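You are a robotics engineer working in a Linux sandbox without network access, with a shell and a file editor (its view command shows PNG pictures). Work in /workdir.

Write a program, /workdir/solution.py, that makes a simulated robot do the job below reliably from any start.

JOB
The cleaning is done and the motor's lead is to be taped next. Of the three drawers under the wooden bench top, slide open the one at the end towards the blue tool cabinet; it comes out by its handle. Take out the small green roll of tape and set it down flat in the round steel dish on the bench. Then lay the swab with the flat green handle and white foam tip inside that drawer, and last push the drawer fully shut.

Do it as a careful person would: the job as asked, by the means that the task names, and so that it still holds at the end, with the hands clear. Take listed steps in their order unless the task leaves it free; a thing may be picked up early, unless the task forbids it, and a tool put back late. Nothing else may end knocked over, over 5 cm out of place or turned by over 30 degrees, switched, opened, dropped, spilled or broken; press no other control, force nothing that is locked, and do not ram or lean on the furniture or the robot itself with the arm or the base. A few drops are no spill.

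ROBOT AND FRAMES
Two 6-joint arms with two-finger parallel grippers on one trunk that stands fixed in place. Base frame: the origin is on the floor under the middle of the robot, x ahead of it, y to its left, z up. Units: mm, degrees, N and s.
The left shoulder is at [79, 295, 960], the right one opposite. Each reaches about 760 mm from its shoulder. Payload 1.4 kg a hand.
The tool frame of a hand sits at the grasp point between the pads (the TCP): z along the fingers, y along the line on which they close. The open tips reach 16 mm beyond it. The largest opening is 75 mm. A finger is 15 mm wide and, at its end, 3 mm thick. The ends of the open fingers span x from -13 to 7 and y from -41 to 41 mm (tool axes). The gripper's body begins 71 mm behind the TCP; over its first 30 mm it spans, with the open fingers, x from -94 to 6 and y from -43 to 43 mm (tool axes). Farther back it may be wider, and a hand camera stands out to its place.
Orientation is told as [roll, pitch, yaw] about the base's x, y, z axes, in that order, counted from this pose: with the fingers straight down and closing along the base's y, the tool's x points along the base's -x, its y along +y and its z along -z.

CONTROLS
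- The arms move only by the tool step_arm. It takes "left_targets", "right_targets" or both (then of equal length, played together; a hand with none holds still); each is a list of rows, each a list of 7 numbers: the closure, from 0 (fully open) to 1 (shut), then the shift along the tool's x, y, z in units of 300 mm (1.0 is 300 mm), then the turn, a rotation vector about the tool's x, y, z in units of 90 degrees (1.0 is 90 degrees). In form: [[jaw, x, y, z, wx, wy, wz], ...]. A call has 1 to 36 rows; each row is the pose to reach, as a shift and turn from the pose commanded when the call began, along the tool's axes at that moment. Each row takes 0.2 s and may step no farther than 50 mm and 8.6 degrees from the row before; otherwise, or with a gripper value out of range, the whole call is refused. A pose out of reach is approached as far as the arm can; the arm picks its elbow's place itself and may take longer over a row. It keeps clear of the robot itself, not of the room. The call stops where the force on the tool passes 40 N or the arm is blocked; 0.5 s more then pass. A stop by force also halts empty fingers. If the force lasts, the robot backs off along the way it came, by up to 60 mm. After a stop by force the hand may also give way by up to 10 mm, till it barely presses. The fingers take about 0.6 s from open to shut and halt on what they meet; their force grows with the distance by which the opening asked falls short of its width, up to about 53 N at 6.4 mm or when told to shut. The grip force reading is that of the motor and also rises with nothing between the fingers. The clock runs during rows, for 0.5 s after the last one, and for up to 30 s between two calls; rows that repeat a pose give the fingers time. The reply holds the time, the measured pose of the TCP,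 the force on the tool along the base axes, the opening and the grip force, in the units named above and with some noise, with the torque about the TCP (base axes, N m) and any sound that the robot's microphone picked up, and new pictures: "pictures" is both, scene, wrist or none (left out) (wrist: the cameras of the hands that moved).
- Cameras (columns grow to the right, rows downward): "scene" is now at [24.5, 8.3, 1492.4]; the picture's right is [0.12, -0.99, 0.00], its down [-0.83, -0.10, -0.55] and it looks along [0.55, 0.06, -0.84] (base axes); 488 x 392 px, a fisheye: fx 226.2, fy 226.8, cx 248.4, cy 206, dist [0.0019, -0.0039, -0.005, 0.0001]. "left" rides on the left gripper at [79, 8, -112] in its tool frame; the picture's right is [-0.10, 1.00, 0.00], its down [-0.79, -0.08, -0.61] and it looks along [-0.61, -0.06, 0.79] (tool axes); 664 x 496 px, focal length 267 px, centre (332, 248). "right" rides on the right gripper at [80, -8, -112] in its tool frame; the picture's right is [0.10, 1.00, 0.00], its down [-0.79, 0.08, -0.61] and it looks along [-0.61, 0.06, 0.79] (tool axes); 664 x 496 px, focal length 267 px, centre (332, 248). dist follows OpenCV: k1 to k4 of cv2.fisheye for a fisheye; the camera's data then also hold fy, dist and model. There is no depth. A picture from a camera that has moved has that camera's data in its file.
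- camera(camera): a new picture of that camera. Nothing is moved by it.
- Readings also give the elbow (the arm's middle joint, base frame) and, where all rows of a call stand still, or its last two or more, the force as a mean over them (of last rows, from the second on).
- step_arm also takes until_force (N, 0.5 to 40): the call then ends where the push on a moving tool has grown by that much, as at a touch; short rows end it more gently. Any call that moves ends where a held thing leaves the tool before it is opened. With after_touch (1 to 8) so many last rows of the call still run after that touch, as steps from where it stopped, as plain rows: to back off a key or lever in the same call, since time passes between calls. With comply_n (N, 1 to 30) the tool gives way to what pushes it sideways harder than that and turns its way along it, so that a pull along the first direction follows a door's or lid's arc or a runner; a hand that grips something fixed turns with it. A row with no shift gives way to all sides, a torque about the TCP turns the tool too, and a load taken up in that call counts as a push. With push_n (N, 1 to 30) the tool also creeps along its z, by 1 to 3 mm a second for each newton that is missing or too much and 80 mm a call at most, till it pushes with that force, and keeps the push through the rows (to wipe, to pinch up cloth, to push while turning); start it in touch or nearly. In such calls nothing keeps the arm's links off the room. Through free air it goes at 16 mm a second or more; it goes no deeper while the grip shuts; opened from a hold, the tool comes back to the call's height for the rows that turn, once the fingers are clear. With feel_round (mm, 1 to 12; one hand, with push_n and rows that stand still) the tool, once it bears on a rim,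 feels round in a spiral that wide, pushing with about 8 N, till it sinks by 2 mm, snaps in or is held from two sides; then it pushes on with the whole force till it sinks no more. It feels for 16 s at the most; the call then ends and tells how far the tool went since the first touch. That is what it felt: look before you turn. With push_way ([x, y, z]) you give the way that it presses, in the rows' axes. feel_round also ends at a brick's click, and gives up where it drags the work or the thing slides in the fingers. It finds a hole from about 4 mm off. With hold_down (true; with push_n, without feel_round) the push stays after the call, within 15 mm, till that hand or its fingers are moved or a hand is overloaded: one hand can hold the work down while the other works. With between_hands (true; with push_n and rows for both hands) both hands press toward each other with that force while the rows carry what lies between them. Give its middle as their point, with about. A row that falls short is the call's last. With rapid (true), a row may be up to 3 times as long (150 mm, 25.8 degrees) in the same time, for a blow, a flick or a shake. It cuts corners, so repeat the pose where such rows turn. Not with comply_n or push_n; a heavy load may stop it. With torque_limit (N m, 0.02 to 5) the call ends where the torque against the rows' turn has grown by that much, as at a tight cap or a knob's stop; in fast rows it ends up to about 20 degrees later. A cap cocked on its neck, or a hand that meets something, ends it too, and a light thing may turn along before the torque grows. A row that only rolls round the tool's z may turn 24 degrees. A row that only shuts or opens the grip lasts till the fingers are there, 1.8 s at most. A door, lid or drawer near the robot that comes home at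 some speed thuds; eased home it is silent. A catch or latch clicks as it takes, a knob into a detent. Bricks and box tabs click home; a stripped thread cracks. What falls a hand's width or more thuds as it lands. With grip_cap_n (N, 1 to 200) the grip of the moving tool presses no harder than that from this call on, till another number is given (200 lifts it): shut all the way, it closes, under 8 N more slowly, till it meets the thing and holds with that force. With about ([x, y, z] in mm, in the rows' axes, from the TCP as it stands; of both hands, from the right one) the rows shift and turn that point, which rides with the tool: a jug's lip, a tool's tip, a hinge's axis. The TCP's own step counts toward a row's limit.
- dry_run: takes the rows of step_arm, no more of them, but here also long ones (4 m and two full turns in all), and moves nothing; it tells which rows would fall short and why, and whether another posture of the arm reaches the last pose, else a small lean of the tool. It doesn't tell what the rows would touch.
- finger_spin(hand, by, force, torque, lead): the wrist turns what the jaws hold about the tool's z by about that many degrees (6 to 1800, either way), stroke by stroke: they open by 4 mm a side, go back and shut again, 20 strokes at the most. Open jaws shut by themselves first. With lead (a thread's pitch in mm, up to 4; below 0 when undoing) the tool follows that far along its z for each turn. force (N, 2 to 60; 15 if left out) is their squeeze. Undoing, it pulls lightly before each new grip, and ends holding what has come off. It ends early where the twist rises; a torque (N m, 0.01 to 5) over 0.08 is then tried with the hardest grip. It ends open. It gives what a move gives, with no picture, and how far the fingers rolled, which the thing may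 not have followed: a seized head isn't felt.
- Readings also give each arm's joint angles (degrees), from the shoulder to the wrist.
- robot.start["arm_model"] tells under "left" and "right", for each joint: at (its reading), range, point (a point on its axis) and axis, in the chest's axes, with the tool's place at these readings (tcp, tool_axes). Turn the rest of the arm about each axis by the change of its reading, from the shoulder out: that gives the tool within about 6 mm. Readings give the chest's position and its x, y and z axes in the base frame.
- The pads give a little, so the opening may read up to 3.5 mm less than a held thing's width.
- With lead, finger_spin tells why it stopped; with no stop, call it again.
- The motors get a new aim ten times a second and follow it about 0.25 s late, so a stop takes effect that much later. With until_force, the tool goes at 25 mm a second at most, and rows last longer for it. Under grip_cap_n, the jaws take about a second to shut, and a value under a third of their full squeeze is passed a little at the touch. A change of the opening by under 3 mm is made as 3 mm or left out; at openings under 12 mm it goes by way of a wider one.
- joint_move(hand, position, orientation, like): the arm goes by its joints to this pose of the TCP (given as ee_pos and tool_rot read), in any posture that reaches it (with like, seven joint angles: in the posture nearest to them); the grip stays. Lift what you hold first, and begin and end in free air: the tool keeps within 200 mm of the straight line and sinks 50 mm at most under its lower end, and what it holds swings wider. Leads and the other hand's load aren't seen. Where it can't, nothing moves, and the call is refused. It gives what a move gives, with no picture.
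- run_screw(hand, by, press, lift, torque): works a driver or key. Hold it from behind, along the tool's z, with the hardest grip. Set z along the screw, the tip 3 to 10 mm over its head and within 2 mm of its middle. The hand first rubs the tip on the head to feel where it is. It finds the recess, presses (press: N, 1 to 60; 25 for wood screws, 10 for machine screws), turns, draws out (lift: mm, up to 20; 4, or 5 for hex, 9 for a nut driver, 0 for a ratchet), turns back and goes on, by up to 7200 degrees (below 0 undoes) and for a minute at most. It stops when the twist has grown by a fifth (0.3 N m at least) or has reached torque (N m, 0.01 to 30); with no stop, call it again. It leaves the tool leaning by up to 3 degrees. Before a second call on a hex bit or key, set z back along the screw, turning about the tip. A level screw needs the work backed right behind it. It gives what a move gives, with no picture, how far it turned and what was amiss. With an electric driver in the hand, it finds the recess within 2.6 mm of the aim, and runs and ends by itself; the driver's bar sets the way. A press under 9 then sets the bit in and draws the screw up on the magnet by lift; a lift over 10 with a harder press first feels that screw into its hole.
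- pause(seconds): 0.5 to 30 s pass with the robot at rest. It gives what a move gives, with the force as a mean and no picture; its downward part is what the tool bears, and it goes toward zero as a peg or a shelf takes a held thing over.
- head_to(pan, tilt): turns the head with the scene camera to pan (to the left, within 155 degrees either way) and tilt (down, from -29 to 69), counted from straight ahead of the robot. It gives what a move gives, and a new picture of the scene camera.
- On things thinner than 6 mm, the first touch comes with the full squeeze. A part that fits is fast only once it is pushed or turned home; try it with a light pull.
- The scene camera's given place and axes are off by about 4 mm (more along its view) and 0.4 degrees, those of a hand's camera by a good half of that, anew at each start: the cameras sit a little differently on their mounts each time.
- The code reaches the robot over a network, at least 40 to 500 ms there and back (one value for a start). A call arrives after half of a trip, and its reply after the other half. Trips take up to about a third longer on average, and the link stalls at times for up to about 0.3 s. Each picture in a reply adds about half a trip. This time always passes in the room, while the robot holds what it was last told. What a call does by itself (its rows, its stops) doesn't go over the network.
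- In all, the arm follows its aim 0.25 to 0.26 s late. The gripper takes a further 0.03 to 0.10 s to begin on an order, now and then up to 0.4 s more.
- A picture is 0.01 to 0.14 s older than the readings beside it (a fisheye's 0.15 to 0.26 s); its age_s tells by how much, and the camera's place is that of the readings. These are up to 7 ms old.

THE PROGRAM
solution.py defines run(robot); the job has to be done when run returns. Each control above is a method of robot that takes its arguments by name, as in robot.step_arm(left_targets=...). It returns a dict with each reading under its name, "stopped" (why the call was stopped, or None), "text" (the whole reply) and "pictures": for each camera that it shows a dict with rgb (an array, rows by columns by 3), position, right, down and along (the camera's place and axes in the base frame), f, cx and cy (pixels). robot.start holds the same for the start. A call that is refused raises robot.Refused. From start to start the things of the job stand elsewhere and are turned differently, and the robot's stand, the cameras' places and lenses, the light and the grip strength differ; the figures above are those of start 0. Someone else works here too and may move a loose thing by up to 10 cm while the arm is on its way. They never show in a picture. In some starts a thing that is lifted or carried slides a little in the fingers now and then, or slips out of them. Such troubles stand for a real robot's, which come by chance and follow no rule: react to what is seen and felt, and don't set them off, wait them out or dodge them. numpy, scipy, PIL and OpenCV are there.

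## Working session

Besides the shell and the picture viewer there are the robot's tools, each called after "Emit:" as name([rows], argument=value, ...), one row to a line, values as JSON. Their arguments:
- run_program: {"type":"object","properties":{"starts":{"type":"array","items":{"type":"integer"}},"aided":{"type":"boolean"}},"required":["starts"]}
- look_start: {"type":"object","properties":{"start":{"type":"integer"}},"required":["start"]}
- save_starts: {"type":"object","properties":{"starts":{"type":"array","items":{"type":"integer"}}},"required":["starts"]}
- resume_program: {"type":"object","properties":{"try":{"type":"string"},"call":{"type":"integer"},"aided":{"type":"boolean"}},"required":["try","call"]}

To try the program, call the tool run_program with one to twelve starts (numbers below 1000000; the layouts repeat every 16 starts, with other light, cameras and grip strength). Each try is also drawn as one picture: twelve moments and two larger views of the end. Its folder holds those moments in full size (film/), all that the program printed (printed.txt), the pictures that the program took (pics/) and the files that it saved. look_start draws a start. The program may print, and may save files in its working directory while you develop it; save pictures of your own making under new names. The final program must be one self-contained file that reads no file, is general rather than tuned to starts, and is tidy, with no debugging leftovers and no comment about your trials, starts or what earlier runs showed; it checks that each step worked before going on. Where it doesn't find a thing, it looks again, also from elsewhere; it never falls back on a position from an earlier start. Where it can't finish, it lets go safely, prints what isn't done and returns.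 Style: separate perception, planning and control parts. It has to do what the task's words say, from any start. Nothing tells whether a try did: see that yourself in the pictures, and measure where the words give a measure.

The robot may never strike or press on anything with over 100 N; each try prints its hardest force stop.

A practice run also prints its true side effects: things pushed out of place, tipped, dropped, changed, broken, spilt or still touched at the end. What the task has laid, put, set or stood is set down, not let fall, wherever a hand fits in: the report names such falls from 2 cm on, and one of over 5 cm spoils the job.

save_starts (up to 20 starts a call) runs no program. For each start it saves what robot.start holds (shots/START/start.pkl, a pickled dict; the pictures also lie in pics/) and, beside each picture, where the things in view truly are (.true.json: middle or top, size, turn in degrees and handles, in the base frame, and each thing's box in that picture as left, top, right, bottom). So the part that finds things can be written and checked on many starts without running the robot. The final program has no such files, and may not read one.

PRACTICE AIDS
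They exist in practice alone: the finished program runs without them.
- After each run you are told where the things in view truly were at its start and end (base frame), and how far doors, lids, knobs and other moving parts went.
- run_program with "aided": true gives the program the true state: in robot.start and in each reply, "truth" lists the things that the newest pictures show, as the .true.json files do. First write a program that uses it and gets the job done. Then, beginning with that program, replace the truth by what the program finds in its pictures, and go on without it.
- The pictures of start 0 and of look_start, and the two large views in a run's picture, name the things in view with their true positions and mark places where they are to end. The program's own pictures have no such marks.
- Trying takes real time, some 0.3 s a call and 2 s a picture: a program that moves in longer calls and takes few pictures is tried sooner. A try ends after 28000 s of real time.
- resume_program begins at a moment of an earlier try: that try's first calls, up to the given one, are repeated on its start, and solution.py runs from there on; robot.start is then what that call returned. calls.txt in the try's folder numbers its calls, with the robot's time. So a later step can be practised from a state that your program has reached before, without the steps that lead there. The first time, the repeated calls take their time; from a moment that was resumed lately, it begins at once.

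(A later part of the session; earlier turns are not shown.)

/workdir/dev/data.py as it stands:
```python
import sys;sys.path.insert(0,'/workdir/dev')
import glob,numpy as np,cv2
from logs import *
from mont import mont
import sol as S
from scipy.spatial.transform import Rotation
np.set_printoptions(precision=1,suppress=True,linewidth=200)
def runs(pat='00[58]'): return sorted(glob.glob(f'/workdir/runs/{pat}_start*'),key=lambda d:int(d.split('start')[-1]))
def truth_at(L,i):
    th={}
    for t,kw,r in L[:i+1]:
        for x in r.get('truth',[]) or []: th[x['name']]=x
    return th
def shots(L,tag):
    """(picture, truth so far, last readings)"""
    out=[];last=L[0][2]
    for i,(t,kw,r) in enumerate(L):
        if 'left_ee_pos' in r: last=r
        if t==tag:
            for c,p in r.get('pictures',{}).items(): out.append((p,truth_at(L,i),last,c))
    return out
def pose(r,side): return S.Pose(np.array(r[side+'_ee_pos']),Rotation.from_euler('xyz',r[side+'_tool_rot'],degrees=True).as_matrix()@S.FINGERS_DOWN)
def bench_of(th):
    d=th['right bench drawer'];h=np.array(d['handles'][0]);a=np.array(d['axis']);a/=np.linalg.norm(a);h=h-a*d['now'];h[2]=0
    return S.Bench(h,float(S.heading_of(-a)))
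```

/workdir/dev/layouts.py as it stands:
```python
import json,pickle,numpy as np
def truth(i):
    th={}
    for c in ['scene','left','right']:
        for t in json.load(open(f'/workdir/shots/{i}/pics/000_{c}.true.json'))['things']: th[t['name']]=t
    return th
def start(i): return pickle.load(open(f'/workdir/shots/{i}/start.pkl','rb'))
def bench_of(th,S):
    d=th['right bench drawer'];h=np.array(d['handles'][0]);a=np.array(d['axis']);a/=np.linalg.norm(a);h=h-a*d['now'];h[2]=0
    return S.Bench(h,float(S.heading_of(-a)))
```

```bash
cd /workdir; ls; ls dev; wc -l src/*; cat dev/sim.py
```

```text
dev
m0.png
m1.png
pics
runs
shots
solution.py
src
start0
v.png
v2.png
v_dish.png
v_handle.png
v_swab.png
v_tape.png
a.txt
again.py
b.txt
bf.pkl
build.sh
c1.py
c2.py
cam.py
data.py
devsol.sh
drop.py
e1.py
e2.py
e3.py
e4.py
e5.py
e6.py
e7.py
e8.py
ed.py
ends.py
final.py
force_askew.py
force_other.py
fromrun.py
harness.py
ik.py
kin.py
layouts.py
lint.py
logs.py
mc.py
mont.py
newfit.py
p1.py
p10.py
p2.py
p3.py
p4.py
p5.py
p6.py
p7.py
p8.py
p9.py
probe_pitch.py
replay.py
show.sh
sim.py
sol.py
sol_old.py
spy.py
stage.py
stage_a.py
survey.py
t1.py
t10.py
t11.py
t12.py
t12b.py
t12c.py
t13.py
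t14.py
t15.py
t16.py
t17.py
t18.py
t19.py
t2.py
t20.py
t21.py
t22.py
t23.py
t24.py
t25.py
t26.py
t27.py
t28.py
t29.py
t3.py
t30.py
t31.py
t32.py
t33.py
t34.py
t35.py
t36.py
t37.py
t38.py
t39.py
t4.py
t40.py
t41.py
t42.py
t43.py
t44.py
t45.py
t46.py
t47.py
t48.py
t49.py
t5.py
t50.py
t51.py
t52.py
t53.py
t54.py
t55.py
t56.py
t57.py
t6.py
t7.py
t7b.py
t8.py
t9.py
uv.pkl
vp.py
x0.py
x1.py
x2.py
x3.py
x4.py
   315 src/10_base.py
   810 src/20_perception.py
   700 src/30_plan.py
   185 src/50_control.py
   498 src/60_job.py
  2508 total
from data import *
from layouts import truth
from dataclasses import replace
import time,pickle
HEAD=pickle.load(open('/workdir/shots/0/start.pkl','rb'))['pictures']['scene']
def head_axes(pan,tilt):
    R=S.turn('z',pan)@S.turn('y',tilt);return dict(along=R[:,0],right=-R[:,1],down=-R[:,2])
def fake(b,us,vs,z,discs,height):
    top=S.TopView([],b,us,vs,z);m=np.zeros(top.u.shape,bool)
    for c,r in discs: m|=S.radial_distance(top.points,c)<r
    view=S.scene_view(dict(HEAD,**head_axes(S.heading_of(b.to_base([-50.,60,0])),55)),np.zeros(3),S.PARKED);top=S.TopView([view],b,us,vs,z)
    return S.Clutter(top,m,height)
def tape_uv():
    out={}
    for d in runs('01[467]'):
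        L=log(d);th=next(truth_at(L,i) for i in range(len(L)) if 'insulating tape' in truth_at(L,i))
        if 'insulating tape' in th:
            b=bench_of(th);out[int(d.split('start')[-1])%16]=b.to_bench(th['insulating tape']['centre'])+[0,th['right bench drawer']['now'],0]
    return out
try: UV=pickle.load(open('/workdir/dev/uv.pkl','rb'))
except Exception: UV=tape_uv();pickle.dump(UV,open('/workdir/dev/uv.pkl','wb'))
def desc(st):
    q,room=S.solve_postures(st.side,st.tool.position,st.tool.axes)
    return f"{'' if st.thing in (S.TAPE,S.SWAB) else 'OTHER '}{st.side[0]} t{st.tilt:.0f} r{S.radial_distance(st.place,S.SHOULDER[st.side]):.0f} z{st.tool.position[2]:.0f} roll{q[0,5]:.0f} room{room[0]:.0f} hov{st.hover[2]:.0f}/{st.peek[2]:.0f}"
def worlds(b,opened,dish,other):
    cb=fake(b,b.span,(20,560),805,[(b.to_base([u,313,0]),14) for u in range(-440,-320,10)]+[(b.to_base([100,500,0]),115)]+other,832)
    cd=fake(b,(-196,196),(54-opened,60),675,[(b.to_base([-102,138-opened,0]),60)],696)
    ce=fake(b,(-196,196),(54-opened,60),675,[(b.to_base([99,257-opened,0]),62),(b.to_base([-71,278-opened,0]),45)],730)
    return S.World(S.PARKED,b,opened,(cb,cd,ce),dish)
def trial(b,tape,dish,swab,oiler,short=12):
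    g=S.plan_stroke(S.World(S.PARKED,b),S.TRAVELS);opened=g.goal-short;out=f"{g.side[0]}{g.goal}"
    for thing in (S.TAPE,S.SWAB):
        P=S.Pose(b.to_base(tape-[0,opened,0]),np.eye(3)) if thing is S.TAPE else swab
        other=oiler+([(swab.place([x,0,0]),12) for x in range(-60,61,10)] if thing is S.TAPE else [])
        t0=time.time();out+=f"\n    {thing.name}:"
        for k in range(5):
            W=worlds(b,opened,dish,other);take=S.plan_taking(W,thing,P);I=S.Itinerary(W,take.thing if take else thing)
            st=S.plan_access(W,thing,P,take)
            if st: out+=f" (c{take and take.cost} slide {st.side[0]}{st.goal})";P=P.shifted((opened-st.goal+4)*b.inward);opened=st.goal-4;continue
            put=take and I.setting(take.side,take.tilt)
            if not put: out+=f" FAIL take {S.taking_stations(W,thing,P).cost.min():.0f} goal {I.ends[0][0].cost.min():.0f}";break
            a,f,_=W.clearances(take.side,S.posture_for(take.side,take.tool),take.thing.opening,working=True)
            out+=f" [{desc(take)} a{a[0]:.0f} f{f[0]:.0f} > {desc(put)}] c{take.cost:.0f}"
            if put.is_goal: break
            P=S.Pose(put.place,S.turn('z',S.heading_of(put.tool.axes[:,1])-90))
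        out+=f" (g{I.ends[0][0].cost.min():.0f}) {time.time()-t0:.0f}s"
    g=S.plan_stroke(S.World(S.PARKED,b,opened),[0.,opened/2]);out+=f"  shut {g.side[0]}{g.goal}"
    return out
def layout(i):
    th=truth(i);b=bench_of(th);dish=np.array(th['steel parts dish']['centre'])*[1,1,0]+[0,0,800]
    sw=S.Pose(np.array(th['foam swab']['centre'])*[1,1,0]+[0,0,806],S.turn('z',th['foam swab']['yaw']))
    o=th.get('felt oiler');oil=[(np.array(o['centre'])+x*S.direction(o['yaw']),11) for x in range(-65,66,10)] if o else []
    return b,UV.get(i,np.array([140,110,677.]))-[0,2,0],dish,sw,oil
if __name__=='__main__':
    for i in map(int,sys.argv[1:]): print(i,trial(*layout(i)),flush=True)
```

```bash
cd /workdir; cat src/10_base.py src/20_perception.py
```

```text
"""Open the bench drawer nearest the blue cabinet, put its green tape in the steel dish,
lay the green swab in the drawer and shut it.

Parts: geometry, robot model, perception, planning, control and the job itself.
The head's camera finds the bench and the things roughly. Before each grip and each
setting down in the dish, the camera of that hand finds them exactly. Each step is
checked by sight or by feel, and planned anew if it did not work out.

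Lengths are in mm and angles in degrees, in the robot's base frame unless noted.
"""
from contextlib import suppress
from copy import copy
from dataclasses import dataclass, field, replace
from functools import cached_property
from itertools import product, takewhile
from typing import Callable

import cv2
import numpy as np
from scipy import ndimage, optimize
from scipy.spatial.transform import Rotation

# ======================================================================================
# The furniture and the things of the job
# ======================================================================================
# Bench frame: the origin lies under the middle of the shut drawer's handle, u runs along
# the bench's front to the right of someone facing it, and v runs into the bench.

BENCH_TOP, BENCH_UNDERSIDE = 800.0, 760.0
BENCH_LENGTH, BENCH_DEPTH = 1400.0, 700.0
BENCH_EDGE = 20.0            # v of the top's front edge
BENCH_CLEAR_DEPTH = 440.0    # v beyond which tall equipment stands
DRAWER_PITCH = 421.0         # from one drawer's middle to the next
DRAWER_FRONT, DRAWER_PANEL = 36.5, 17.5
DRAWER_HALF, DRAWER_INNER_HALF = 208.0, 196.0
DRAWER_BOTTOM, DRAWER_FLOOR, DRAWER_RIM = 625.0, 667.5, 756.0
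BENCH_CLUTTER_HEIGHT, DRAWER_CLUTTER_HEIGHT, ROLL_HEIGHT = 32.0, 62.0, 28.0
HANDLE_Z, HANDLE_HALF, HANDLE_RADIUS = 705.0, 66.0, 5.5
LABEL_Z, LABEL_HALF, FRONT_LOW = 737.5, (41.0, 10.0), 659.5

TAPE_RADIUS, TAPE_CORE, TAPE_HEIGHT = 31.0, 20.0, 19.0
DISH_RADIUS, DISH_FLOOR_RADIUS, DISH_HEIGHT, DISH_FLOOR = 55.0, 49.0, 27.0, 2.0
SWAB_HALF, SWAB_NECK = 61.5, 31.5      # from its middle to its ends and to its foam tip
SWAB_WIDTH, SWAB_HEIGHT = 12.0, 10.0   # of its handle
FOAM_WIDTH, FOAM_HEIGHT = 20.0, 14.0

SIDES = ("left", "right")
UP = np.array([0.0, 0.0, 1.0])


class Setback(Exception):
    """A step did not work out."""


# ======================================================================================
# Geometry
# ======================================================================================

def unit(vector):
    vector = np.asarray(vector, float)
    return vector / np.linalg.norm(vector, axis=-1, keepdims=True)


def turn(axis, angle):
    """Rotation matrices about the x, y or z axis; angle may be an array."""
    angle = np.radians(np.asarray(angle, float))
    i = "xyz".index(axis)
    j, k = (i + 1) % 3, (i + 2) % 3
    matrix = np.zeros(angle.shape + (3, 3))
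    matrix[..., i, i] = 1
    matrix[..., j, j] = matrix[..., k, k] = np.cos(angle)
    matrix[..., k, j] = np.sin(angle)
    matrix[..., j, k] = -np.sin(angle)
    return matrix


def direction(heading):
    """The level unit vector with this heading."""
    return turn("z", heading)[..., 0]


def heading_of(vector):
    return np.degrees(np.arctan2(vector[..., 1], vector[..., 0]))


def wrap(angle, period=360.0):
    return (angle + period / 2) % period - period / 2


def rotation_vector(matrix):
    return Rotation.from_matrix(matrix).as_rotvec(degrees=True)


def rotation_matrix(vector):
    return Rotation.from_rotvec(vector, degrees=True).as_matrix()


FINGERS_DOWN = np.diag([-1.0, 1.0, -1.0])


def tool_axes(heading, tilt, bank=0.0):
    """Fingers tilted from straight down towards the heading; unless banked, they close level."""
    return turn("z", heading) @ turn("x", bank) @ turn("y", -np.asarray(tilt, float)) @ FINGERS_DOWN


def levelling_tilt(axes, normal):
    """The tilt at which a tool holds a thing level, if it grips with these axes across this normal."""
    local = normal @ axes
    return wrap(np.degrees(np.arctan2(local[..., 0], local[..., 2])) - 20.0, 180.0) + 20.0


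@dataclass(frozen=True)
class Pose:
    position: np.ndarray
    axes: np.ndarray

    def shifted(self, shift):
        return Pose(self.position + shift, self.axes)

    def turned(self, rotation, pivot):
        return Pose(pivot + rotation @ (self.position - pivot), rotation @ self.axes)

    def place(self, points):
        """Points of this frame in the base frame."""
        return self.position + np.asarray(points, float) @ self.axes.T

    def relative_to(self, frame):
        return Pose((self.position - frame.position) @ frame.axes, frame.axes.T @ self.axes)

    def backed(self, distance):
        return self.shifted(-distance * self.axes[:, 2])

    def towards(self, other, fractions):
        """Positions and axes on the straight way to another pose."""
        fractions = np.asarray(fractions, float)[:, None]
        spin = rotation_vector(self.axes.T @ other.axes)
        return (self.position + fractions * (other.position - self.position),
                self.axes @ rotation_matrix(fractions * spin))

    def gap(self, other):
        """Distance and angle to another pose."""
        return (np.linalg.norm(other.position - self.position),
                np.linalg.norm(rotation_vector(self.axes.T @ other.axes)))


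@dataclass(frozen=True)
class Bench:
    """Where the bench stands, told by the drawer of the job."""
    origin: np.ndarray
    heading: float      # of v
    end: int = 1        # the drawer is at the right (1) or the left (-1) end

    @property
    def axes(self):
        return turn("z", self.heading - 90.0)

    @property
    def inward(self):
        return direction(self.heading)

    @property
    def span(self):
        """u of the top's left and right ends."""
        middle = -self.end * DRAWER_PITCH
        return middle - BENCH_LENGTH / 2, middle + BENCH_LENGTH / 2

    def to_base(self, points):
        return np.asarray(points, float) @ self.axes.T + self.origin

    def to_bench(self, points):
        return (np.asarray(points, float) - self.origin) @ self.axes

    def handle(self, opened):
        return self.to_base([0.0, -opened, HANDLE_Z])


def surface_under(place):
    return BENCH_TOP if place[2] > BENCH_TOP - 15.0 else DRAWER_FLOOR


# ======================================================================================
# Robot model
# ======================================================================================
# A posture is [azimuth, shoulder, elbow, wrist pitch, wrist yaw, roll], with the same
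# senses for both arms.

SHOULDER = {"left": np.array([60.0, 300.0, 960.0]), "right": np.array([60.0, -300.0, 960.0])}
SHOULDER_OFFSET, UPPER_ARM, ELBOW_OFFSET, FOREARM, WRIST_LINK = 20.0, 264.0, 60.0, 245.0, 74.0
WRIST_TO_TCP = np.array([44.0, 0.0, 166.3])
POSTURE_MIN = np.array([-146.0, -86.0, 2.0, -86.0, -86.0, -116.0])
POSTURE_MAX = np.array([146.0, 116.0, 173.0, 86.0, 86.0, 116.0])
FULL_OPENING, FINGERTIP = 75.0, 16.0
CAMERA_AT, CAMERA_AXIS = np.array([79.0, 0.0, -112.0]), np.array([-0.61, 0.0, 0.79])
PLATE = (np.array([-90.0, -445.0, 782.0]), np.array([176.0, 445.0, 872.0]))
MAST_AT, MAST_RADIUS, STAND_RADIUS = np.array([-30.0, 0.0]), 45.0, 70.0


def arm_frames(side, postures):
    """Joint centres, TCP and tool axes for postures (N, 6)."""
    azimuth, shoulder, elbow, pitch, yaw, roll = np.atleast_2d(postures).T
    radial = direction(azimuth)

    def along(angle):
        angle = np.radians(angle)[:, None]
        return np.sin(angle) * radial + np.cos(angle) * UP

    lean = shoulder + elbow + pitch
    joints = {"shoulder": SHOULDER[side] + SHOULDER_OFFSET * radial}
    joints["elbow"] = joints["shoulder"] + UPPER_ARM * along(shoulder)
    joints["crook"] = joints["elbow"] + ELBOW_OFFSET * along(shoulder + elbow - 90)
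    joints["pitch"] = joints["crook"] + FOREARM * along(shoulder + elbow)
    joints["wrist"] = joints["pitch"] + WRIST_LINK * along(lean)
    joints["motor"] = joints["wrist"] + 55.0 * along(lean - 90)
    axes = turn("z", azimuth) @ turn("y", lean) @ turn("x", -yaw) @ turn("z", roll)
    return joints, joints["wrist"] + axes @ WRIST_TO_TCP, axes


def pose_at(side, posture):
    _, positions, axes = arm_frames(side, posture)
    return Pose(positions[0], axes[0])


def upper_limits(postures):
    """The straighter the elbow, the less far the wrist bends down."""
    limits = np.broadcast_to(POSTURE_MAX, np.shape(postures)).copy()
    limits[..., 3] = np.minimum(limits[..., 3], 68.0 + 0.22 * np.asarray(postures)[..., 2])
    return limits


def solve_postures(side, positions, axes):
    """Postures for TCP poses, and the room left to the limits (below 0: out of reach)."""
    axes = np.reshape(axes, (-1, 3, 3))
    wrist = positions - axes @ WRIST_TO_TCP - SHOULDER[side]
    azimuth = heading_of(wrist)
    local = turn("z", -azimuth) @ axes
    yaw = np.degrees(np.arcsin(np.clip(local[:, 1, 2], -1, 1)))
    lean = np.degrees(np.arctan2(local[:, 0, 2], local[:, 2, 2]))
    rest = turn("x", yaw) @ turn("y", -lean) @ local
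    roll = heading_of(rest[:, :, 0])
    out = (np.hypot(wrist[:, 0], wrist[:, 1]) - SHOULDER_OFFSET
           - WRIST_LINK * np.sin(np.radians(lean)))
    up = wrist[:, 2] - WRIST_LINK * np.cos(np.radians(lean))
    span, lower = np.hypot(out, up), np.hypot(FOREARM, ELBOW_OFFSET)
    bend = np.arccos(np.clip((span**2 - UPPER_ARM**2 - lower**2) / (2 * UPPER_ARM * lower), -1, 1))
    shoulder = np.degrees(np.arctan2(out, up)
                          - np.arctan2(lower * np.sin(bend), UPPER_ARM + lower * np.cos(bend)))
    elbow = np.degrees(bend + np.arctan2(ELBOW_OFFSET, FOREARM))
    postures = np.stack([azimuth, shoulder, elbow, wrap(lean - shoulder - elbow), yaw, roll], 1)
    to_limits = np.minimum(postures - POSTURE_MIN, upper_limits(postures) - postures).min(1)
    return postures, np.minimum(2.0 * to_limits, UPPER_ARM + lower - span)


def posture_for(side, pose):
    return solve_postures(side, pose.position, pose.axes)[0][0]


def room_at(side, pose):
    return solve_postures(side, pose.position, pose.axes)[1][0]


def bounded(postures, least_elbow=21.0):
    """Within the joints' ranges, and with the elbow not quite straight; bending it keeps the height."""
    bend = np.maximum(least_elbow - np.asarray(postures)[..., 2:3], 0)
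    postures = postures + bend * [0.0, -0.5, 1.0, -0.5, 0.0, 0.0]
    return np.clip(postures, POSTURE_MIN - 1, upper_limits(postures) + 1)


def finger_balls(opening):
    """Balls (x, y, z, radius) in the tool frame along the edges of both fingers."""
    balls = []
    for rise in (2, 7, 13, 19, 26, 34, 44, 58, 74):
        thickness = 3.0 + 0.28 * rise
        radius = 1.5 + 0.04 * rise
        front, back = 6.0 - radius, -5.0 - 0.9 * rise + radius
        outline = ((front, radius), (front, thickness - radius), (back, radius),
                   ((front + back) / 2, 0.7 * thickness - radius))
        balls += [(x, sign * (opening / 2 + y), FINGERTIP - rise, radius)
                  for x, y in outline for sign in (-1, 1)]
    return np.array(balls)


def hand_balls(side):
    """Balls in the tool frame for the gripper's body and its camera."""
    camera_y = 8.0 if side == "left" else -8.0
    balls = [(x, y, -86.0, 18.0) for x in (-78, -44, -10) for y in (-32, 0, 32)]
    balls += [(-44.0, 0.0, z, 34.0) for z in (-112, -138)]
    balls += [(x, camera_y, -122.0, 11.0) for x in (5, 25, 45, 62)]
    balls += [(80.0, camera_y, -114.0, 17.0)]
    return np.array(balls)


def arm_balls(joints):
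    """Centres (N, M, 3) and radii of balls along the links; the upper arm comes first."""
    links = (("shoulder", "elbow", 6, 38.0), ("crook", "pitch", 7, 34.0),
             ("pitch", "motor", 2, 40.0), ("wrist", "motor", 2, 34.0))
    centres, radii = [], []
    for start, end, count, radius in links:
        share = np.linspace(0, 1, count)[:, None]
        centres.append(joints[start][:, None] * (1 - share) + joints[end][:, None] * share)
        radii += [radius] * count
    return np.concatenate(centres, 1), np.array(radii)


def place_balls(balls, positions, axes):
    return positions[:, None] + balls[:, :3] @ np.swapaxes(axes, 1, 2), balls[:, 3]


def body_balls(side, posture, opening=FULL_OPENING):
    """All balls of one arm in one posture."""
    joints, position, axes = arm_frames(side, posture)
    links, link_radii = arm_balls(joints)
    tool = np.vstack([hand_balls(side), finger_balls(opening)])
    hand, hand_radii = place_balls(tool, position, axes)
    return np.vstack([links[0], hand[0]]), np.concatenate([link_radii, hand_radii])



# ======================================================================================
# Perception: pictures
# ======================================================================================
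# Colours are kept as logarithms, so that shade and exposure change only the first of them.

LIGHT, WARMTH, GREEN = range(3)


def ramp(values, low, high):
    return np.clip((values - low) / (high - low), 0, 1)


def soft(values, scale):
    return values / (np.abs(values) + scale)


def log_colours(rgb):
    red, green, blue = np.moveaxis(np.log(cv2.GaussianBlur(np.float32(rgb), (0, 0), 0.7) + 8), -1, 0)
    return np.dstack([(red + green + blue) / 3, red - blue, green - (red + blue) / 2])


def colour_cast(pictures):
    """The tint of the grey walls and floor, which fill most of the pictures."""
    lit = [log_colours(picture["rgb"])[(picture["rgb"].min(-1) > 40) & (picture["rgb"].max(-1) < 235)]
           for picture in pictures]
    return np.median(np.concatenate(lit), 0) * [0, 1, 1]


class View:
    """A picture with its camera. Colours are NaN where the room is not seen."""

    def __init__(self, picture, cast=0.0):
        self.position = np.array(picture["position"], float)
        axes = np.array([picture["right"], picture["down"], picture["along"]], float).T
        self.axes = Rotation.from_matrix(axes).as_matrix()
        self.focal = np.array([picture["f"], picture.get("fy", picture["f"])])
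        self.centre = np.array([picture["cx"], picture["cy"]])
        self.distortion = picture["dist"] if picture.get("model") == "fisheye" else None
        self.colours = np.float32(log_colours(picture["rgb"]) - cast)
        if self.distortion is not None:
            rows, columns = np.indices(self.colours.shape[:2])
            self.colours[np.hypot(columns - self.centre[0], rows - self.centre[1])
                         > 0.48 * self.colours.shape[1]] = np.nan

    def stretch(self, angle):
        return 1 + sum(k * angle**(2 * i + 2) for i, k in enumerate(self.distortion))

    def project(self, points):
        local = (points - self.position) @ self.axes
        if self.distortion is None:
            return local[..., :2] / np.maximum(local[..., 2:], 1.0) * self.focal + self.centre
        aside = np.maximum(np.linalg.norm(local[..., :2], axis=-1, keepdims=True), 1e-9)
        angle = np.arctan2(aside, local[..., 2:])
< truncated lines 371-832 >
... def likeness(pixels):
        inner, outer = colours_across(view, pixels, normals)
        step, glare = inner - outer, ramp(inner[..., LIGHT], 5.1, 5.3)
        darker_wall = 0.5 * step[..., LIGHT] * ramp(outer[..., GREEN], 0.02, 0.12)
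        bluer_sheen = -glare * step[..., WARMTH]
        contrast = np.max([greenness(inner) - greenness(outer), darker_wall, bluer_sheen], 0)
        return soft(contrast, 0.15) * ramp(inner[..., GREEN] + 0.04 * glare, 0.02, 0.1)
    return np.vstack(rings + [wall[low]]), normals, likeness


def swab_outline(view, pose):
    """The green handle and the white foam tip, as far as the nearer does not hide the other."""
    points, normals = map(np.vstack, zip(silhouette(view, pose, SWAB_HANDLE_SOLID, 80),
                                         silhouette(view, pose, SWAB_FOAM_SOLID, 40)))
    pixels, is_foam = view.project(pose.place(points)), np.arange(len(points)) >= 80
    near = is_foam == ((view.position - pose.position) @ pose.axes[:, 0] > SWAB_NECK)
    shows = near | (((pixels[:, None] - pixels[near]) * normals[near]).sum(-1).max(1) > 1.0)
    points, normals, is_foam = points[shows], normals[shows], is_foam[shows]

    def likeness(pixels):
        inner, outer = colours_across(view, pixels, normals)
        step = inner - outer
        whiter = np.maximum(soft(-step[..., WARMTH], 0.1), soft(-step[..., GREEN], 0.1))
        foam = (0.65 * whiter + 0.35 * soft(step[..., LIGHT], 0.2)) * ramp(inner[..., GREEN], 0.2, 0.1)
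        return np.where(is_foam, foam, soft(greenness(inner) - greenness(outer), 0.12))
    return points, normals, likeness


def dish_outline(view, pose):
    """The rim, inside which the steel is greyer than the wood around the dish."""
    rim = circle(DISH_RADIUS, DISH_HEIGHT, 72)
    normals = outward(view.project(pose.place(rim)))
    rings = np.vstack([circle(size * DISH_RADIUS) for size in (1.5, 2.0, 2.5)])
    around = view.sample(view.project(pose.place(rings)))[:, WARMTH]
    wood = np.nanpercentile(around, 70) if np.isfinite(around).any() else np.nan

    def likeness(pixels):
        inner, outer = colours_across(view, pixels, normals)
        step = inner - outer
        return ((0.75 * soft(-step[..., WARMTH], 0.1) + 0.35 * soft(np.abs(step[..., LIGHT]), 0.2))
                * ramp(wood - inner[..., WARMTH], 0.03, 0.15))
    return rim, normals, likeness


def front_outline(view, pose):
    """The steel bar, the white label and the lower edge of the drawer's dark blue front."""
    across, _, up = np.eye(3)
    flank = HANDLE_RADIUS * unit(np.cross(across, (view.position - pose.position) @ pose.axes))
    label, (half_width, half_height) = np.array([0.0, DRAWER_FRONT, LABEL_Z - HANDLE_Z]), LABEL_HALF
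    edges = [([0.0, DRAWER_FRONT, FRONT_LOW - HANDLE_Z], 110.0 * across, up, 20)]
    for sign in (-1, 1):
        edges += [(sign * flank, 52.0 * across, sign * flank, 14),
                  (label + sign * half_height * up, half_width * across, sign * up, 14),
                  (label + sign * half_width * across, half_height * up, sign * across, 8)]
    points, normals = map(np.vstack, zip(*(straight_edge(view, pose, *edge) for edge in edges)))

    def likeness(pixels):
        inner, outer = colours_across(view, pixels, normals)
        step = inner - outer
        return 0.7 * soft(step[..., LIGHT], 0.3) + 0.5 * soft(step[..., WARMTH], 0.15)
    return points, normals, likeness


def fingers_outline(view, tool):
    """The inner and outer edges of the open fingers, against whatever lies behind them."""
    flanks = np.array([([-25.0, 38.3, -6.0], [-13.0, 1.05, -14.0], [0.0, -1.0, 0.0]),
                       ([6.0, 49.0, -21.0], [0.0, 3.6, -9.0], [0.0, 1.0, 0.0])])
    edges = [flank * [1, sign, 1] for flank in flanks for sign in (-1, 1)]
    points, normals = map(np.vstack, zip(*(straight_edge(view, tool, *edge, 16) for edge in edges)))

    def likeness(pixels):
        step = np.abs(np.subtract(*colours_across(view, pixels, normals)))
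        return 0.7 * soft(step[..., LIGHT], 0.4) + 0.5 * soft(step[..., WARMTH], 0.2)
    return points, normals, likeness


def rough_matches(view, outline, pose_of, reach, count):
    """The best of the outlines of some likely poses, each tried at shifts across the picture."""
    guess = pose_of(np.zeros(FREEDOMS))
    pixel = max((guess.position - view.position) @ view.axes[:, 2], 80.0) / view.focal[0]
    steps = 3.0 * np.arange(-int(reach / pixel / 3), int(reach / pixel / 3) + 1)
    shifts = np.stack(np.meshgrid(steps, steps), -1).reshape(-1, 2)
    remoteness = np.linalg.norm(shifts, axis=1) * pixel / reach
    shifts, remoteness = shifts[remoteness <= 1], remoteness[remoteness <= 1]
    matches, spreads = [], np.linspace(0, 1, 12 * count)[:, None]**0.25
    for values in spreads * np.random.default_rng(0).normal(size=(len(spreads), FREEDOMS)):
        pose = pose_of(values)
        points, _, likeness = outline(view, pose)
        pixels = (view.project(pose.place(points)) - view.project(pose.position)
                  + view.project(guess.position) + shifts[:, None])
        score = np.nan_to_num(likeness(pixels)).mean(1) - 0.04 * remoteness**2
        matches.append((score.max(), values, points, pixels[score.argmax()]))

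    def misses(tried, points, pixels):
        return np.append(0.3 * (view.project(pose_of(tried).place(points)) - pixels), tried)

    return [optimize.least_squares(misses, values, args=(points, pixels), max_nfev=5).x
            for _, values, points, pixels in sorted(matches, key=lambda match: -match[0])[:count]]


def refine_match(view, outline, pose_of, values):
    """Draws an outline to the edges near it: its merit, the share that agrees, and the values."""
    for span in (8.0, 5.0, 3.5, 2.5):
        points, normals, likeness = outline(view, pose_of(values))
        pixels = view.project(pose_of(values).place(points))
        offsets = np.arange(-span, span + 0.1, 0.25)
        scores = likeness(pixels + offsets[:, None, None] * normals)
        seen = np.isfinite(scores).all(0)
        scores = np.nan_to_num(scores) - 0.03 * (offsets[:, None] / span)**2
        found = pixels + offsets[scores.argmax(0), None] * normals
        good = seen & (scores.max(0) > 0.3)
        if good.sum() < 10:
            return -1.0, 0.0, values

        def misses(tried):
            return ((view.project(pose_of(tried).place(points)) - found) * normals).sum(1)

        values = optimize.least_squares(
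            lambda tried: np.append(0.4 * span * np.arctan(misses(tried)[good] / (0.5 * span)), tried),
            values, max_nfev=10).x
    agrees = good & (np.abs(misses(values)) < 1.5)
    count = max(seen.sum(), 0.4 * len(seen))
    return scores.max(0)[agrees].sum() / count - 0.004 * values @ values, agrees.sum() / count, values


def fit_outline(view, outline, pose_of, reach, least_share=0.5, tries=4):
    """The values that fit the picture, or None; pose_of makes a pose of values of unit spread."""
    matches = [refine_match(view, outline, pose_of, values)
               for values in rough_matches(view, outline, pose_of, reach, tries)]
    _, agreeing, values = max(matches, key=lambda match: match[0])
    dbg("   fit", outline.__name__, _, agreeing, values)
    return values if agreeing > least_share else None


def camera_error(picture, tool):
    """By how much a hand's camera is told to sit amiss, in the tool's axes, as its open fingers show."""
    def pose_of(values):
        return tool.shifted(tool.axes @ values[:3] * 2.3)

    values = fit_outline(View(picture), fingers_outline, pose_of, 9.0, 0.6)
    return np.zeros(3) if values is None else pose_of(values).relative_to(tool).position


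@dataclass(frozen=True)
class Sighting:
    """Where a thing lies for one hand, and the turn by which that hand is read askew."""
    pose: Pose
    skew: np.ndarray = field(default_factory=lambda: np.eye(3))

    def as_seen_from(self, tool):
        return self.pose.turned(self.skew, tool.position)


def sight(view, tool, outline, expected, doubt=1.0, spin=0.0, lean=0.0):
    """A new sighting of a thing near an expected one, or None.

    The hand droops about a point behind it. The thing may lie aside, spun or leaning."""
    guess = expected.as_seen_from(tool)
    pivot = tool.position - DROOP_LEVER * tool.axes[:, 2] * [1, 1, 0]

    def droop(values):
        return rotation_matrix(doubt * 3.5 * values[:3])

    def pose_of(values):
        lying = Pose(guess.position + doubt * values[3:6] * [12.0, 12.0, 4.0 + 0.5 * lean],
                     guess.axes @ rotation_matrix(doubt * values[6:] * [lean, lean, spin]))
        return lying.turned(droop(values), pivot)

    values = fit_outline(view, outline, pose_of, 45.0 * doubt, 0.5 + 0.01 * lean)
    if values is None:
        return None
    skew = droop(values) @ expected.skew
    return Sighting(pose_of(values).turned(skew.T, tool.position), skew)


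def sight_held(view, tool, thing, hold):
    """How a thing sits between the pads, which let it slide and turn only along them, or None."""
    def pose_of(values):
        return Pose(tool.place(thing.centred(hold.position) + values[:3] * [5.0, 1.2, 5.0]),
                    tool.axes @ rotation_matrix(values[3:6] * [2.5, 8.0, 2.5]) @ hold.axes)

    values = fit_outline(view, thing.outline, pose_of, 14.0)
    return None if values is None else pose_of(values).relative_to(tool)


def search_dish(view, tool, expected):
    """Looks for the dish at its expected place and then in a ring around it."""
    for shift in (np.zeros(3), *circle(75.0, count=7)):
        seen = sight(view, tool, dish_outline, replace(expected, pose=expected.pose.shifted(shift)))
        seen = seen and sight(view, tool, dish_outline, seen, doubt=0.4)
        if seen and -20.0 < seen.pose.position[2] - BENCH_TOP < 50.0:
            return seen
    return None


def search_tape(view, place):
    """The pose of the largest green patch, if that is the tape in any attitude near a place, or None."""
    labels, count = ndimage.label(ndimage.binary_opening(greenness(view.colours) > 0.12, iterations=2))
    if not count:
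        return None
    patch = np.argwhere(labels == 1 + np.bincount(labels.ravel())[1:].argmax())[:, ::-1]
    rays = np.array([view.ray(pixel) for pixel in cv2.convexHull(np.int32(patch))[:, 0]])
    ends = rays[list(divmod((rays @ rays.T).argmin(), len(rays)))]
    middle = view.position + ends.mean(0) * 2 * TAPE_RADIUS / np.linalg.norm(ends[0] - ends[1])

    def pose_of(values):
        return Pose(middle + 8.0 * values[:3], view.axes @ rotation_matrix(values[3:6] * [50, 50, 0]))

    values = fit_outline(view, tape_outline, pose_of, 15.0, 0.65, tries=24)
    if values is None or np.linalg.norm(pose_of(values).position - place) > 110.0:
        return None
    return come_to_rest(pose_of(values))


def come_to_rest(tape):
    """A sighted pose of the tape, level if it is nearly so, and on the surface if it is near that."""
    normal = tape.axes[:, 2] * np.sign(tape.axes[2, 2])
    lean = np.degrees(np.arccos(normal[2]))
    axes = turn("z", heading_of(normal)) @ turn("y", lean if lean > 12.0 else 0.0)
    gap = tape.position[2] + (TAPE_SOLID @ axes[2]).min() - surface_under(tape.position)
    return Pose(tape.position - (gap if gap < 28.0 else 0.0) * UP, axes)


def tape_in_dish(view, tool, expected):
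    """Whether the tape lies flat on the floor of the dish; None if the picture does not tell."""
    dish = sight(view, tool, dish_outline, expected, doubt=0.5)
    if dish is None:
        return None
    middle = replace(dish, pose=dish.pose.shifted((DISH_FLOOR + TAPE_HEIGHT / 2) * UP))
    tape = sight(view, tool, tape_outline, middle, doubt=0.8, lean=8.0)
    if tape is None:
        return None
    lying = tape.as_seen_from(tool).relative_to(dish.as_seen_from(tool))
    dbg("   LYING", lying.position, np.degrees(np.arccos(lying.axes[2, 2])))
    return bool(np.hypot(*lying.position[:2]) < DISH_RADIUS - TAPE_RADIUS
                and lying.axes[2, 2] > np.cos(np.radians(12.0)))


# ======================================================================================
# Perception: the two loose things
# ======================================================================================

@dataclass(frozen=True, eq=False)
class Thing:
    """A loose thing, with one way to grip it."""
    name: str
    match: Callable          # finds it in a top view
    least_match: float
    seen_at: float           # height at which it shows in a top view
    outline: Callable        # finds it close up
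    spin: float              # doubt about its heading
    marks: np.ndarray        # points of it that a hand's camera should see
    balls: np.ndarray        # what it fills
    rest: float              # height of its origin as it lies
    is_round: bool
    width: float             # between the pads
    widest: float            # the same at its widest
    opening: float           # of the fingers that come for it
    gripped_at: np.ndarray   # its origin in the tool frame
    least_tilt: float        # of the tool that holds it
    most_slant: float        # of itself when it is set down
    most_askew: int = 0      # of itself between the open fingers

    @property
    def headroom(self):
        """The rise of the tool at which the fingertips are clear of it."""
        return 2 * self.rest + 15.0

    def lies_flat(self, pose):
        return pose.axes[2, 2] > 0.99 and pose.position[2] < surface_under(pose.position) + 2 * self.rest

    def centred(self, position):
        """Where the closing pads take its origin from a position in the tool frame."""
        return np.array([position[0], self.gripped_at[1], position[2]])


TAPE = Thing(
    name="tape", match=tape_match, least_match=0.55, seen_at=15.0, outline=tape_outline, spin=0.0,
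    marks=circle(TAPE_RADIUS, TAPE_HEIGHT / 2, 10),
    balls=np.vstack([np.c_[circle(TAPE_RADIUS - 5, z, 12), np.full(12, 5.0)] for z in (-4.5, 4.5)]),
    rest=TAPE_HEIGHT / 2, is_round=True, width=2 * TAPE_RADIUS, widest=2 * TAPE_RADIUS,
    opening=FULL_OPENING, gripped_at=np.array([-2.0, 0.0, 9.0]), least_tilt=-30.0, most_slant=30.0)
SWAB = Thing(
    name="swab", match=swab_match, least_match=0.75, seen_at=7.0, outline=swab_outline, spin=5.0,
    marks=np.outer(np.linspace(-50, 50, 5), [1, 0, 0]) + 4 * UP,
    balls=np.array(list(product(np.linspace(6 - SWAB_HALF, SWAB_HALF - 6, 9), (-4, 4), [0], [6.0]))),
    rest=6.0, is_round=False, width=SWAB_WIDTH, widest=FOAM_WIDTH, opening=44.0,
    gripped_at=np.array([0.0, 0.0, 11.0]), least_tilt=-20.0, most_slant=10.0, most_askew=36)

# In awkward places the tape is gripped by its wall, and the swab from further askew.
OTHER_GRIPS = {
    TAPE: [replace(TAPE, width=TAPE_RADIUS - TAPE_CORE, widest=22.0, opening=40.0, least_tilt=5.0,
                   gripped_at=np.array([0.0, aside, 9.0]), most_slant=15.0) for aside in (-23.0, 23.0)],
    SWAB: [replace(SWAB, opening=FULL_OPENING, most_askew=60)]}
```

```bash
cd /workdir; sed -n 55,300p src/20_perception.py
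```

```text
        angle = np.arctan2(aside, local[..., 2:])
        return local[..., :2] / aside * angle * self.stretch(angle) * self.focal + self.centre

    def ray(self, pixel):
        offset = (np.asarray(pixel, float) - self.centre) / self.focal
        if self.distortion is None:
            return self.axes @ unit([*offset, 1.0])
        bent = max(np.linalg.norm(offset), 1e-9)
        angle = bent / self.stretch(bent)
        return self.axes @ [*(offset / bent * np.sin(angle)), np.cos(angle)]

    def sample(self, pixels):
        flat = np.float32(pixels).reshape(-1, 2)
        padded = np.vstack([flat, np.zeros((-len(flat) % 1024, 2), np.float32)]).reshape(-1, 1024, 2)
        colours = cv2.remap(self.colours, padded, None, cv2.INTER_LINEAR, borderValue=(np.nan,) * 3)
        return colours.reshape(-1, 3)[:len(flat)].reshape(pixels.shape[:-1] + (3,))

    def hide(self, bodies, margin=3):
        """Blanks what lies behind convex bodies, each given by points in space."""
        mask = np.zeros(self.colours.shape[:2], np.uint8)
        for points in bodies:
            pixels = np.clip(self.project(points), -5000, 5000)
            cv2.fillConvexPoly(mask, cv2.convexHull(np.int32(np.round(pixels))), 1)
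        self.colours[ndimage.binary_dilation(mask, iterations=margin)] = np.nan
        return self

    def hide_horizon(self):
        """Blanks what a hand's camera sees at too flat an angle to tell its place."""
        pixels = np.dstack(np.indices(self.colours.shape[:2])[::-1])
        rays = unit(np.dstack([(pixels - self.centre) / self.focal, np.ones(pixels.shape[:2])]))
        self.colours[rays @ self.axes[2] > -0.55] = np.nan
        return self


def box_corners(low, high):
    return np.array(list(product(*zip(low, high))), float)


def circle(radius, height=0.0, count=48):
    return radius * direction(np.arange(count) * 360.0 / count) + height * UP


def bevelled_bar(start, end, width, height, bevel):
    low, high = np.array([start, -width / 2, -height / 2]), np.array([end, width / 2, height / 2])
    return np.vstack([box_corners(low + cut, high - cut) for cut in bevel * (1 - np.eye(3))])


TAPE_SOLID = np.vstack([circle(TAPE_RADIUS, sign * TAPE_HEIGHT / 2) for sign in (-1, 1)])
SWAB_HANDLE_SOLID = bevelled_bar(-SWAB_HALF, SWAB_NECK, SWAB_WIDTH, SWAB_HEIGHT, 1.8)
SWAB_FOAM_SOLID = bevelled_bar(SWAB_NECK, SWAB_HALF, FOAM_WIDTH, FOAM_HEIGHT, 2.5) + UP


def scene_view(picture, cast, postures, shift=0.0):
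    """A view of the head's camera, without the robot's own parts; the shift corrects its place."""
    view = View(picture, cast)
    bodies = [box_corners((x, y, 850.0), (x + 80.0, y + 85.0, PLATE[1][2]))
              for x in (-80.0, 0.0, 80.0) for y in np.arange(-425.0, 425.0, 85.0)]
    for side in SIDES:
        for centre, radius in zip(*body_balls(side, postures[side])):
            bodies.append(centre + circle(1.2 * radius + 6.0, count=10) @ view.axes.T)
    view.hide(bodies, margin=2)
    view.position += shift
    return view


def hand_view(picture, pose, opening, load=None):
    """A view of a hand's camera, without the gripper and what it holds."""
    fingers = finger_balls(opening)
    parts = [fingers[sign * fingers[:, 1] > 0, :3] for sign in (-1, 1)]
    parts += [box_corners((-94, -75, -150), (6, 75, -58))] + ([] if load is None else [load])
    return View(picture).hide([pose.place(part) for part in parts], margin=7)


class TopView:
    """A level rectangle of the bench frame as seen from above, pieced together from views."""

    def __init__(self, views, bench, us, vs, height, step=3.0):
        self.bench, self.step = bench, step
        self.u, self.v = np.meshgrid(np.arange(*us, step), np.arange(*vs, step))
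        self.points = bench.to_base(np.dstack([self.u, self.v, np.full(self.u.shape, height)]))
        self.colours = np.full(self.points.shape, np.nan, np.float32)
        best = np.full(self.u.shape, -np.inf)
        for view in views:
            colours = view.sample(view.project(self.points))
            facing = unit(self.points - view.position) @ view.axes[:, 2]
            better = np.isfinite(colours[..., 0]) & (facing > best)
            self.colours[better], best[better] = colours[better], facing[better]
        self.light, self.warmth, self.green = np.moveaxis(self.colours, -1, 0)
        self.seen = np.isfinite(self.light)

    def walled(self, eye, rim):
        """Blanks what walls of this height, before it and at its sides, hide from an eye."""
        places = self.bench.to_bench(self.points)
        rise = self.bench.to_bench(eye) - places
        u, v, _ = np.moveaxis(places + rise * (rim - places[..., 2:]) / rise[..., 2:], -1, 0)
        self.seen &= (u >= self.u.min()) & (u <= self.u.max()) & (v >= self.v.min())
        self.colours[~self.seen] = np.nan
        return self

    def cropped(self, box):
        part = copy(self)
        for name in ("u", "v", "points", "colours", "light", "warmth", "green", "seen"):
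            setattr(part, name, getattr(self, name)[box])
        return part

    def look_up(self, image, points):
        """The values of an image like this view at points, and how far outside of it these lie."""
        cells = (self.bench.to_bench(points)[..., 1::-1] - [self.v[0, 0], self.u[0, 0]]) / self.step
        within = np.clip(np.round(cells), 0, np.array(image.shape) - 1).astype(int)
        return image[within[..., 0], within[..., 1]], self.step * np.linalg.norm(cells - within, axis=-1)

    def mean_under(self, evidence, shape, extent, least_seen=0.55):
        """Mean of the evidence under a shape laid at each place; NaN where it is mostly unseen."""
        offsets = np.arange(-int(extent / self.step), int(extent / self.step) + 1) * self.step
        kernel = np.float32(shape(*np.meshgrid(offsets, offsets)))
        total, share = (cv2.filter2D(np.float32(image), -1, kernel / kernel.sum(),
                                     borderType=cv2.BORDER_CONSTANT)
                        for image in (np.nan_to_num(evidence), self.seen))
        return np.where(share > least_seen, total / np.maximum(share, 0.01), np.nan)

    def peak(self, score):
        """The best score and its place, as the middle of the plateau around it."""
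        score = np.nan_to_num(score, nan=-1.0)
        index = np.unravel_index(score.argmax(), score.shape)
        near = radial_distance(self.points, self.points[index]) < 20.0
        weights = np.maximum(score - score[index] + 0.06, 0) * near
        return score[index], np.average(self.points.reshape(-1, 3), 0, weights.ravel())


def annulus(inner, outer):
    return lambda u, v: (np.hypot(u, v) >= inner) & (np.hypot(u, v) <= outer)


def sector(inner, outer, angle):
    def shape(u, v):
        return annulus(inner, outer)(u, v) & (np.abs(wrap(np.degrees(np.arctan2(v, u)) - angle)) < 45)
    return shape


def strip(start, end, inner, outer, angle):
    """Both sides of a line through the origin, between distances along it and from it."""
    def shape(u, v):
        along, aside, _ = np.moveaxis(np.dstack([u, v, u]) @ turn("z", angle), -1, 0)
        return (along >= start) & (along <= end) & (np.abs(aside) >= inner) & (np.abs(aside) <= outer)
    return shape


# ======================================================================================
# Perception: the bench and the cabinet, from the head's camera
# ======================================================================================

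def woodenness(top):
    return (ramp(top.warmth, 0.08, 0.2) * ramp(top.warmth, 0.8, 0.6)
            * ramp(top.light, *(np.nanmedian(top.light) - [0.9, 0.5])))


def lit_wood(top):
    return np.exp(top.light) * ramp(top.warmth, 0.0, 0.35)


def find_bench(views):
    """The bench as if the job's drawer were the right one, or None."""
    step, rim = 12.0, 60.0
    top = TopView(views, Bench(np.zeros(3), 90.0), (-1800, 1812), (-1800, 1812), BENCH_TOP, step)
    evidence = np.float32(np.nan_to_num(woodenness(top) - 0.4))
    middle = (len(evidence) // 2,) * 2
    best = (-np.inf, None)
    for heading in range(0, 360, 2):
        upright = cv2.warpAffine(evidence, cv2.getRotationMatrix2D(middle, heading - 90, 1.0),
                                 evidence.shape)
        inner, outer = (cv2.boxFilter(upright, -1, (int((BENCH_LENGTH + grow) / step) | 1,
                                                    int((BENCH_DEPTH + grow) / step) | 1),
                                      normalize=False) for grow in (0, 2 * rim))
        score = np.where(top.v > BENCH_DEPTH / 2, inner - 1.5 * (outer - inner), -np.inf)
        index = np.unravel_index(score.argmax(), score.shape)
        if score[index] > best[0]:
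            origin = [top.u[index] + DRAWER_PITCH, top.v[index] - BENCH_DEPTH / 2 - BENCH_EDGE, 0.0]
            best = score[index], Bench(turn("z", heading - 90) @ origin, float(heading))
    if best[0] * step**2 < 0.2 * BENCH_LENGTH * BENCH_DEPTH:
        return None
    return best[1]


def find_cabinet(views, bench):
    """Roughly where the largest blue piece of furniture stands, or None."""
    left, right = bench.span
    best = (1500, None)
    for view in views:
        warmth, green = view.colours[..., WARMTH], view.colours[..., GREEN]
        blue = ndimage.binary_opening((warmth < -0.55) & (green > -0.03))
        solid = ndimage.binary_opening(ndimage.binary_closing(blue, iterations=4), iterations=7)
        labels, count = ndimage.label(solid)
        for label in range(1, count + 1):
            pixels = np.argwhere(labels == label)[:, ::-1]
            ray = view.ray(pixels.mean(0))
            place = view.position + ray * (view.position[2] - 500.0) / max(-ray[2], 0.25)
            u, v, _ = bench.to_bench(place)
            if len(pixels) > best[0] and not (left < u < right and -100 < v < BENCH_DEPTH):
                best = len(pixels), place
    return best[1]


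def bench_towards(bench, place):
    """The bench told by the drawer at the end towards a place."""
    if bench.to_bench(place)[0] > np.mean(bench.span):
        return bench
    return Bench(bench.to_base([-2 * DRAWER_PITCH, 0, 0]), bench.heading, -1)


def sharpen_bench(views, bench):
    """Sets the bench frame by the top's front edge and by its end next to the drawer."""
    left, right = bench.span
    top = TopView(views, bench, (left + 60, right - 30), (BENCH_EDGE - 60, BENCH_EDGE + 60),
                  BENCH_TOP, 2.0)
    rise = np.nan_to_num(ndimage.gaussian_filter(lit_wood(top), (1.5, 5), order=(1, 0)))
    rise = np.maximum(rise, 0) / (rise.max(0) + 0.2)
    slopes, offsets = np.meshgrid(np.arange(-0.07, 0.07, 0.002), np.arange(-40.0, 40.0, 1.0))
    us = top.u[0, ::5]
    rows = (60.0 + offsets[..., None] + slopes[..., None] * us) / top.step
    columns = np.broadcast_to(np.arange(len(us)) * 5.0, rows.shape)
    best = ndimage.map_coordinates(rise, [rows, columns], order=1).sum(-1).argmax()
    bench = replace(bench, origin=bench.to_base([0, offsets.flat[best], 0]),
                    heading=bench.heading + np.degrees(np.arctan(slopes.flat[best])))
    end = bench.span[bench.end > 0]
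    top = TopView(views, bench, (end - 70, end + 70), (BENCH_EDGE + 20, 380), BENCH_TOP, 2.0)
    profile = np.ma.median(np.ma.masked_invalid(lit_wood(top)), 0).filled(np.nan)
    fall = np.nan_to_num(-bench.end * ndimage.gaussian_filter1d(profile, 2.0, order=1))
    shift = top.u[0, fall.argmax()] - end if fall.max() > 1.0 else 0.0
    return replace(bench, origin=bench.to_base([shift, 0, 0]))


def find_opening(view, bench, expected):
    """How far the drawer stands out, by the edge of its dark blue front against the floor, or None.

    That is the outermost of the edges; the rim makes another against the drawer's inside."""
    front = DRAWER_FRONT - expected
    height = FRONT_LOW if bench.to_bench(view.position)[1] < front else DRAWER_RIM
    top = TopView([view], bench, (-170, 170), (front - 50, front + 50), height, 2.0)
    fall = -ndimage.gaussian_filter1d(top.light + 2 * np.minimum(top.warmth, 0), 2.0, axis=0, order=1)
    profile = np.where(np.isfinite(fall).mean(1) > 0.25, np.ma.median(np.ma.masked_invalid(fall), 1), 0)
    edges = (profile == ndimage.maximum_filter1d(profile, 13)) & (profile > max(0.06, profile.max() / 2))
    return DRAWER_FRONT + 2.0 - top.v[edges.argmax(), 0] if edges.any() else None


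# ======================================================================================
# Perception: the things and the clutter, from the head's camera
```

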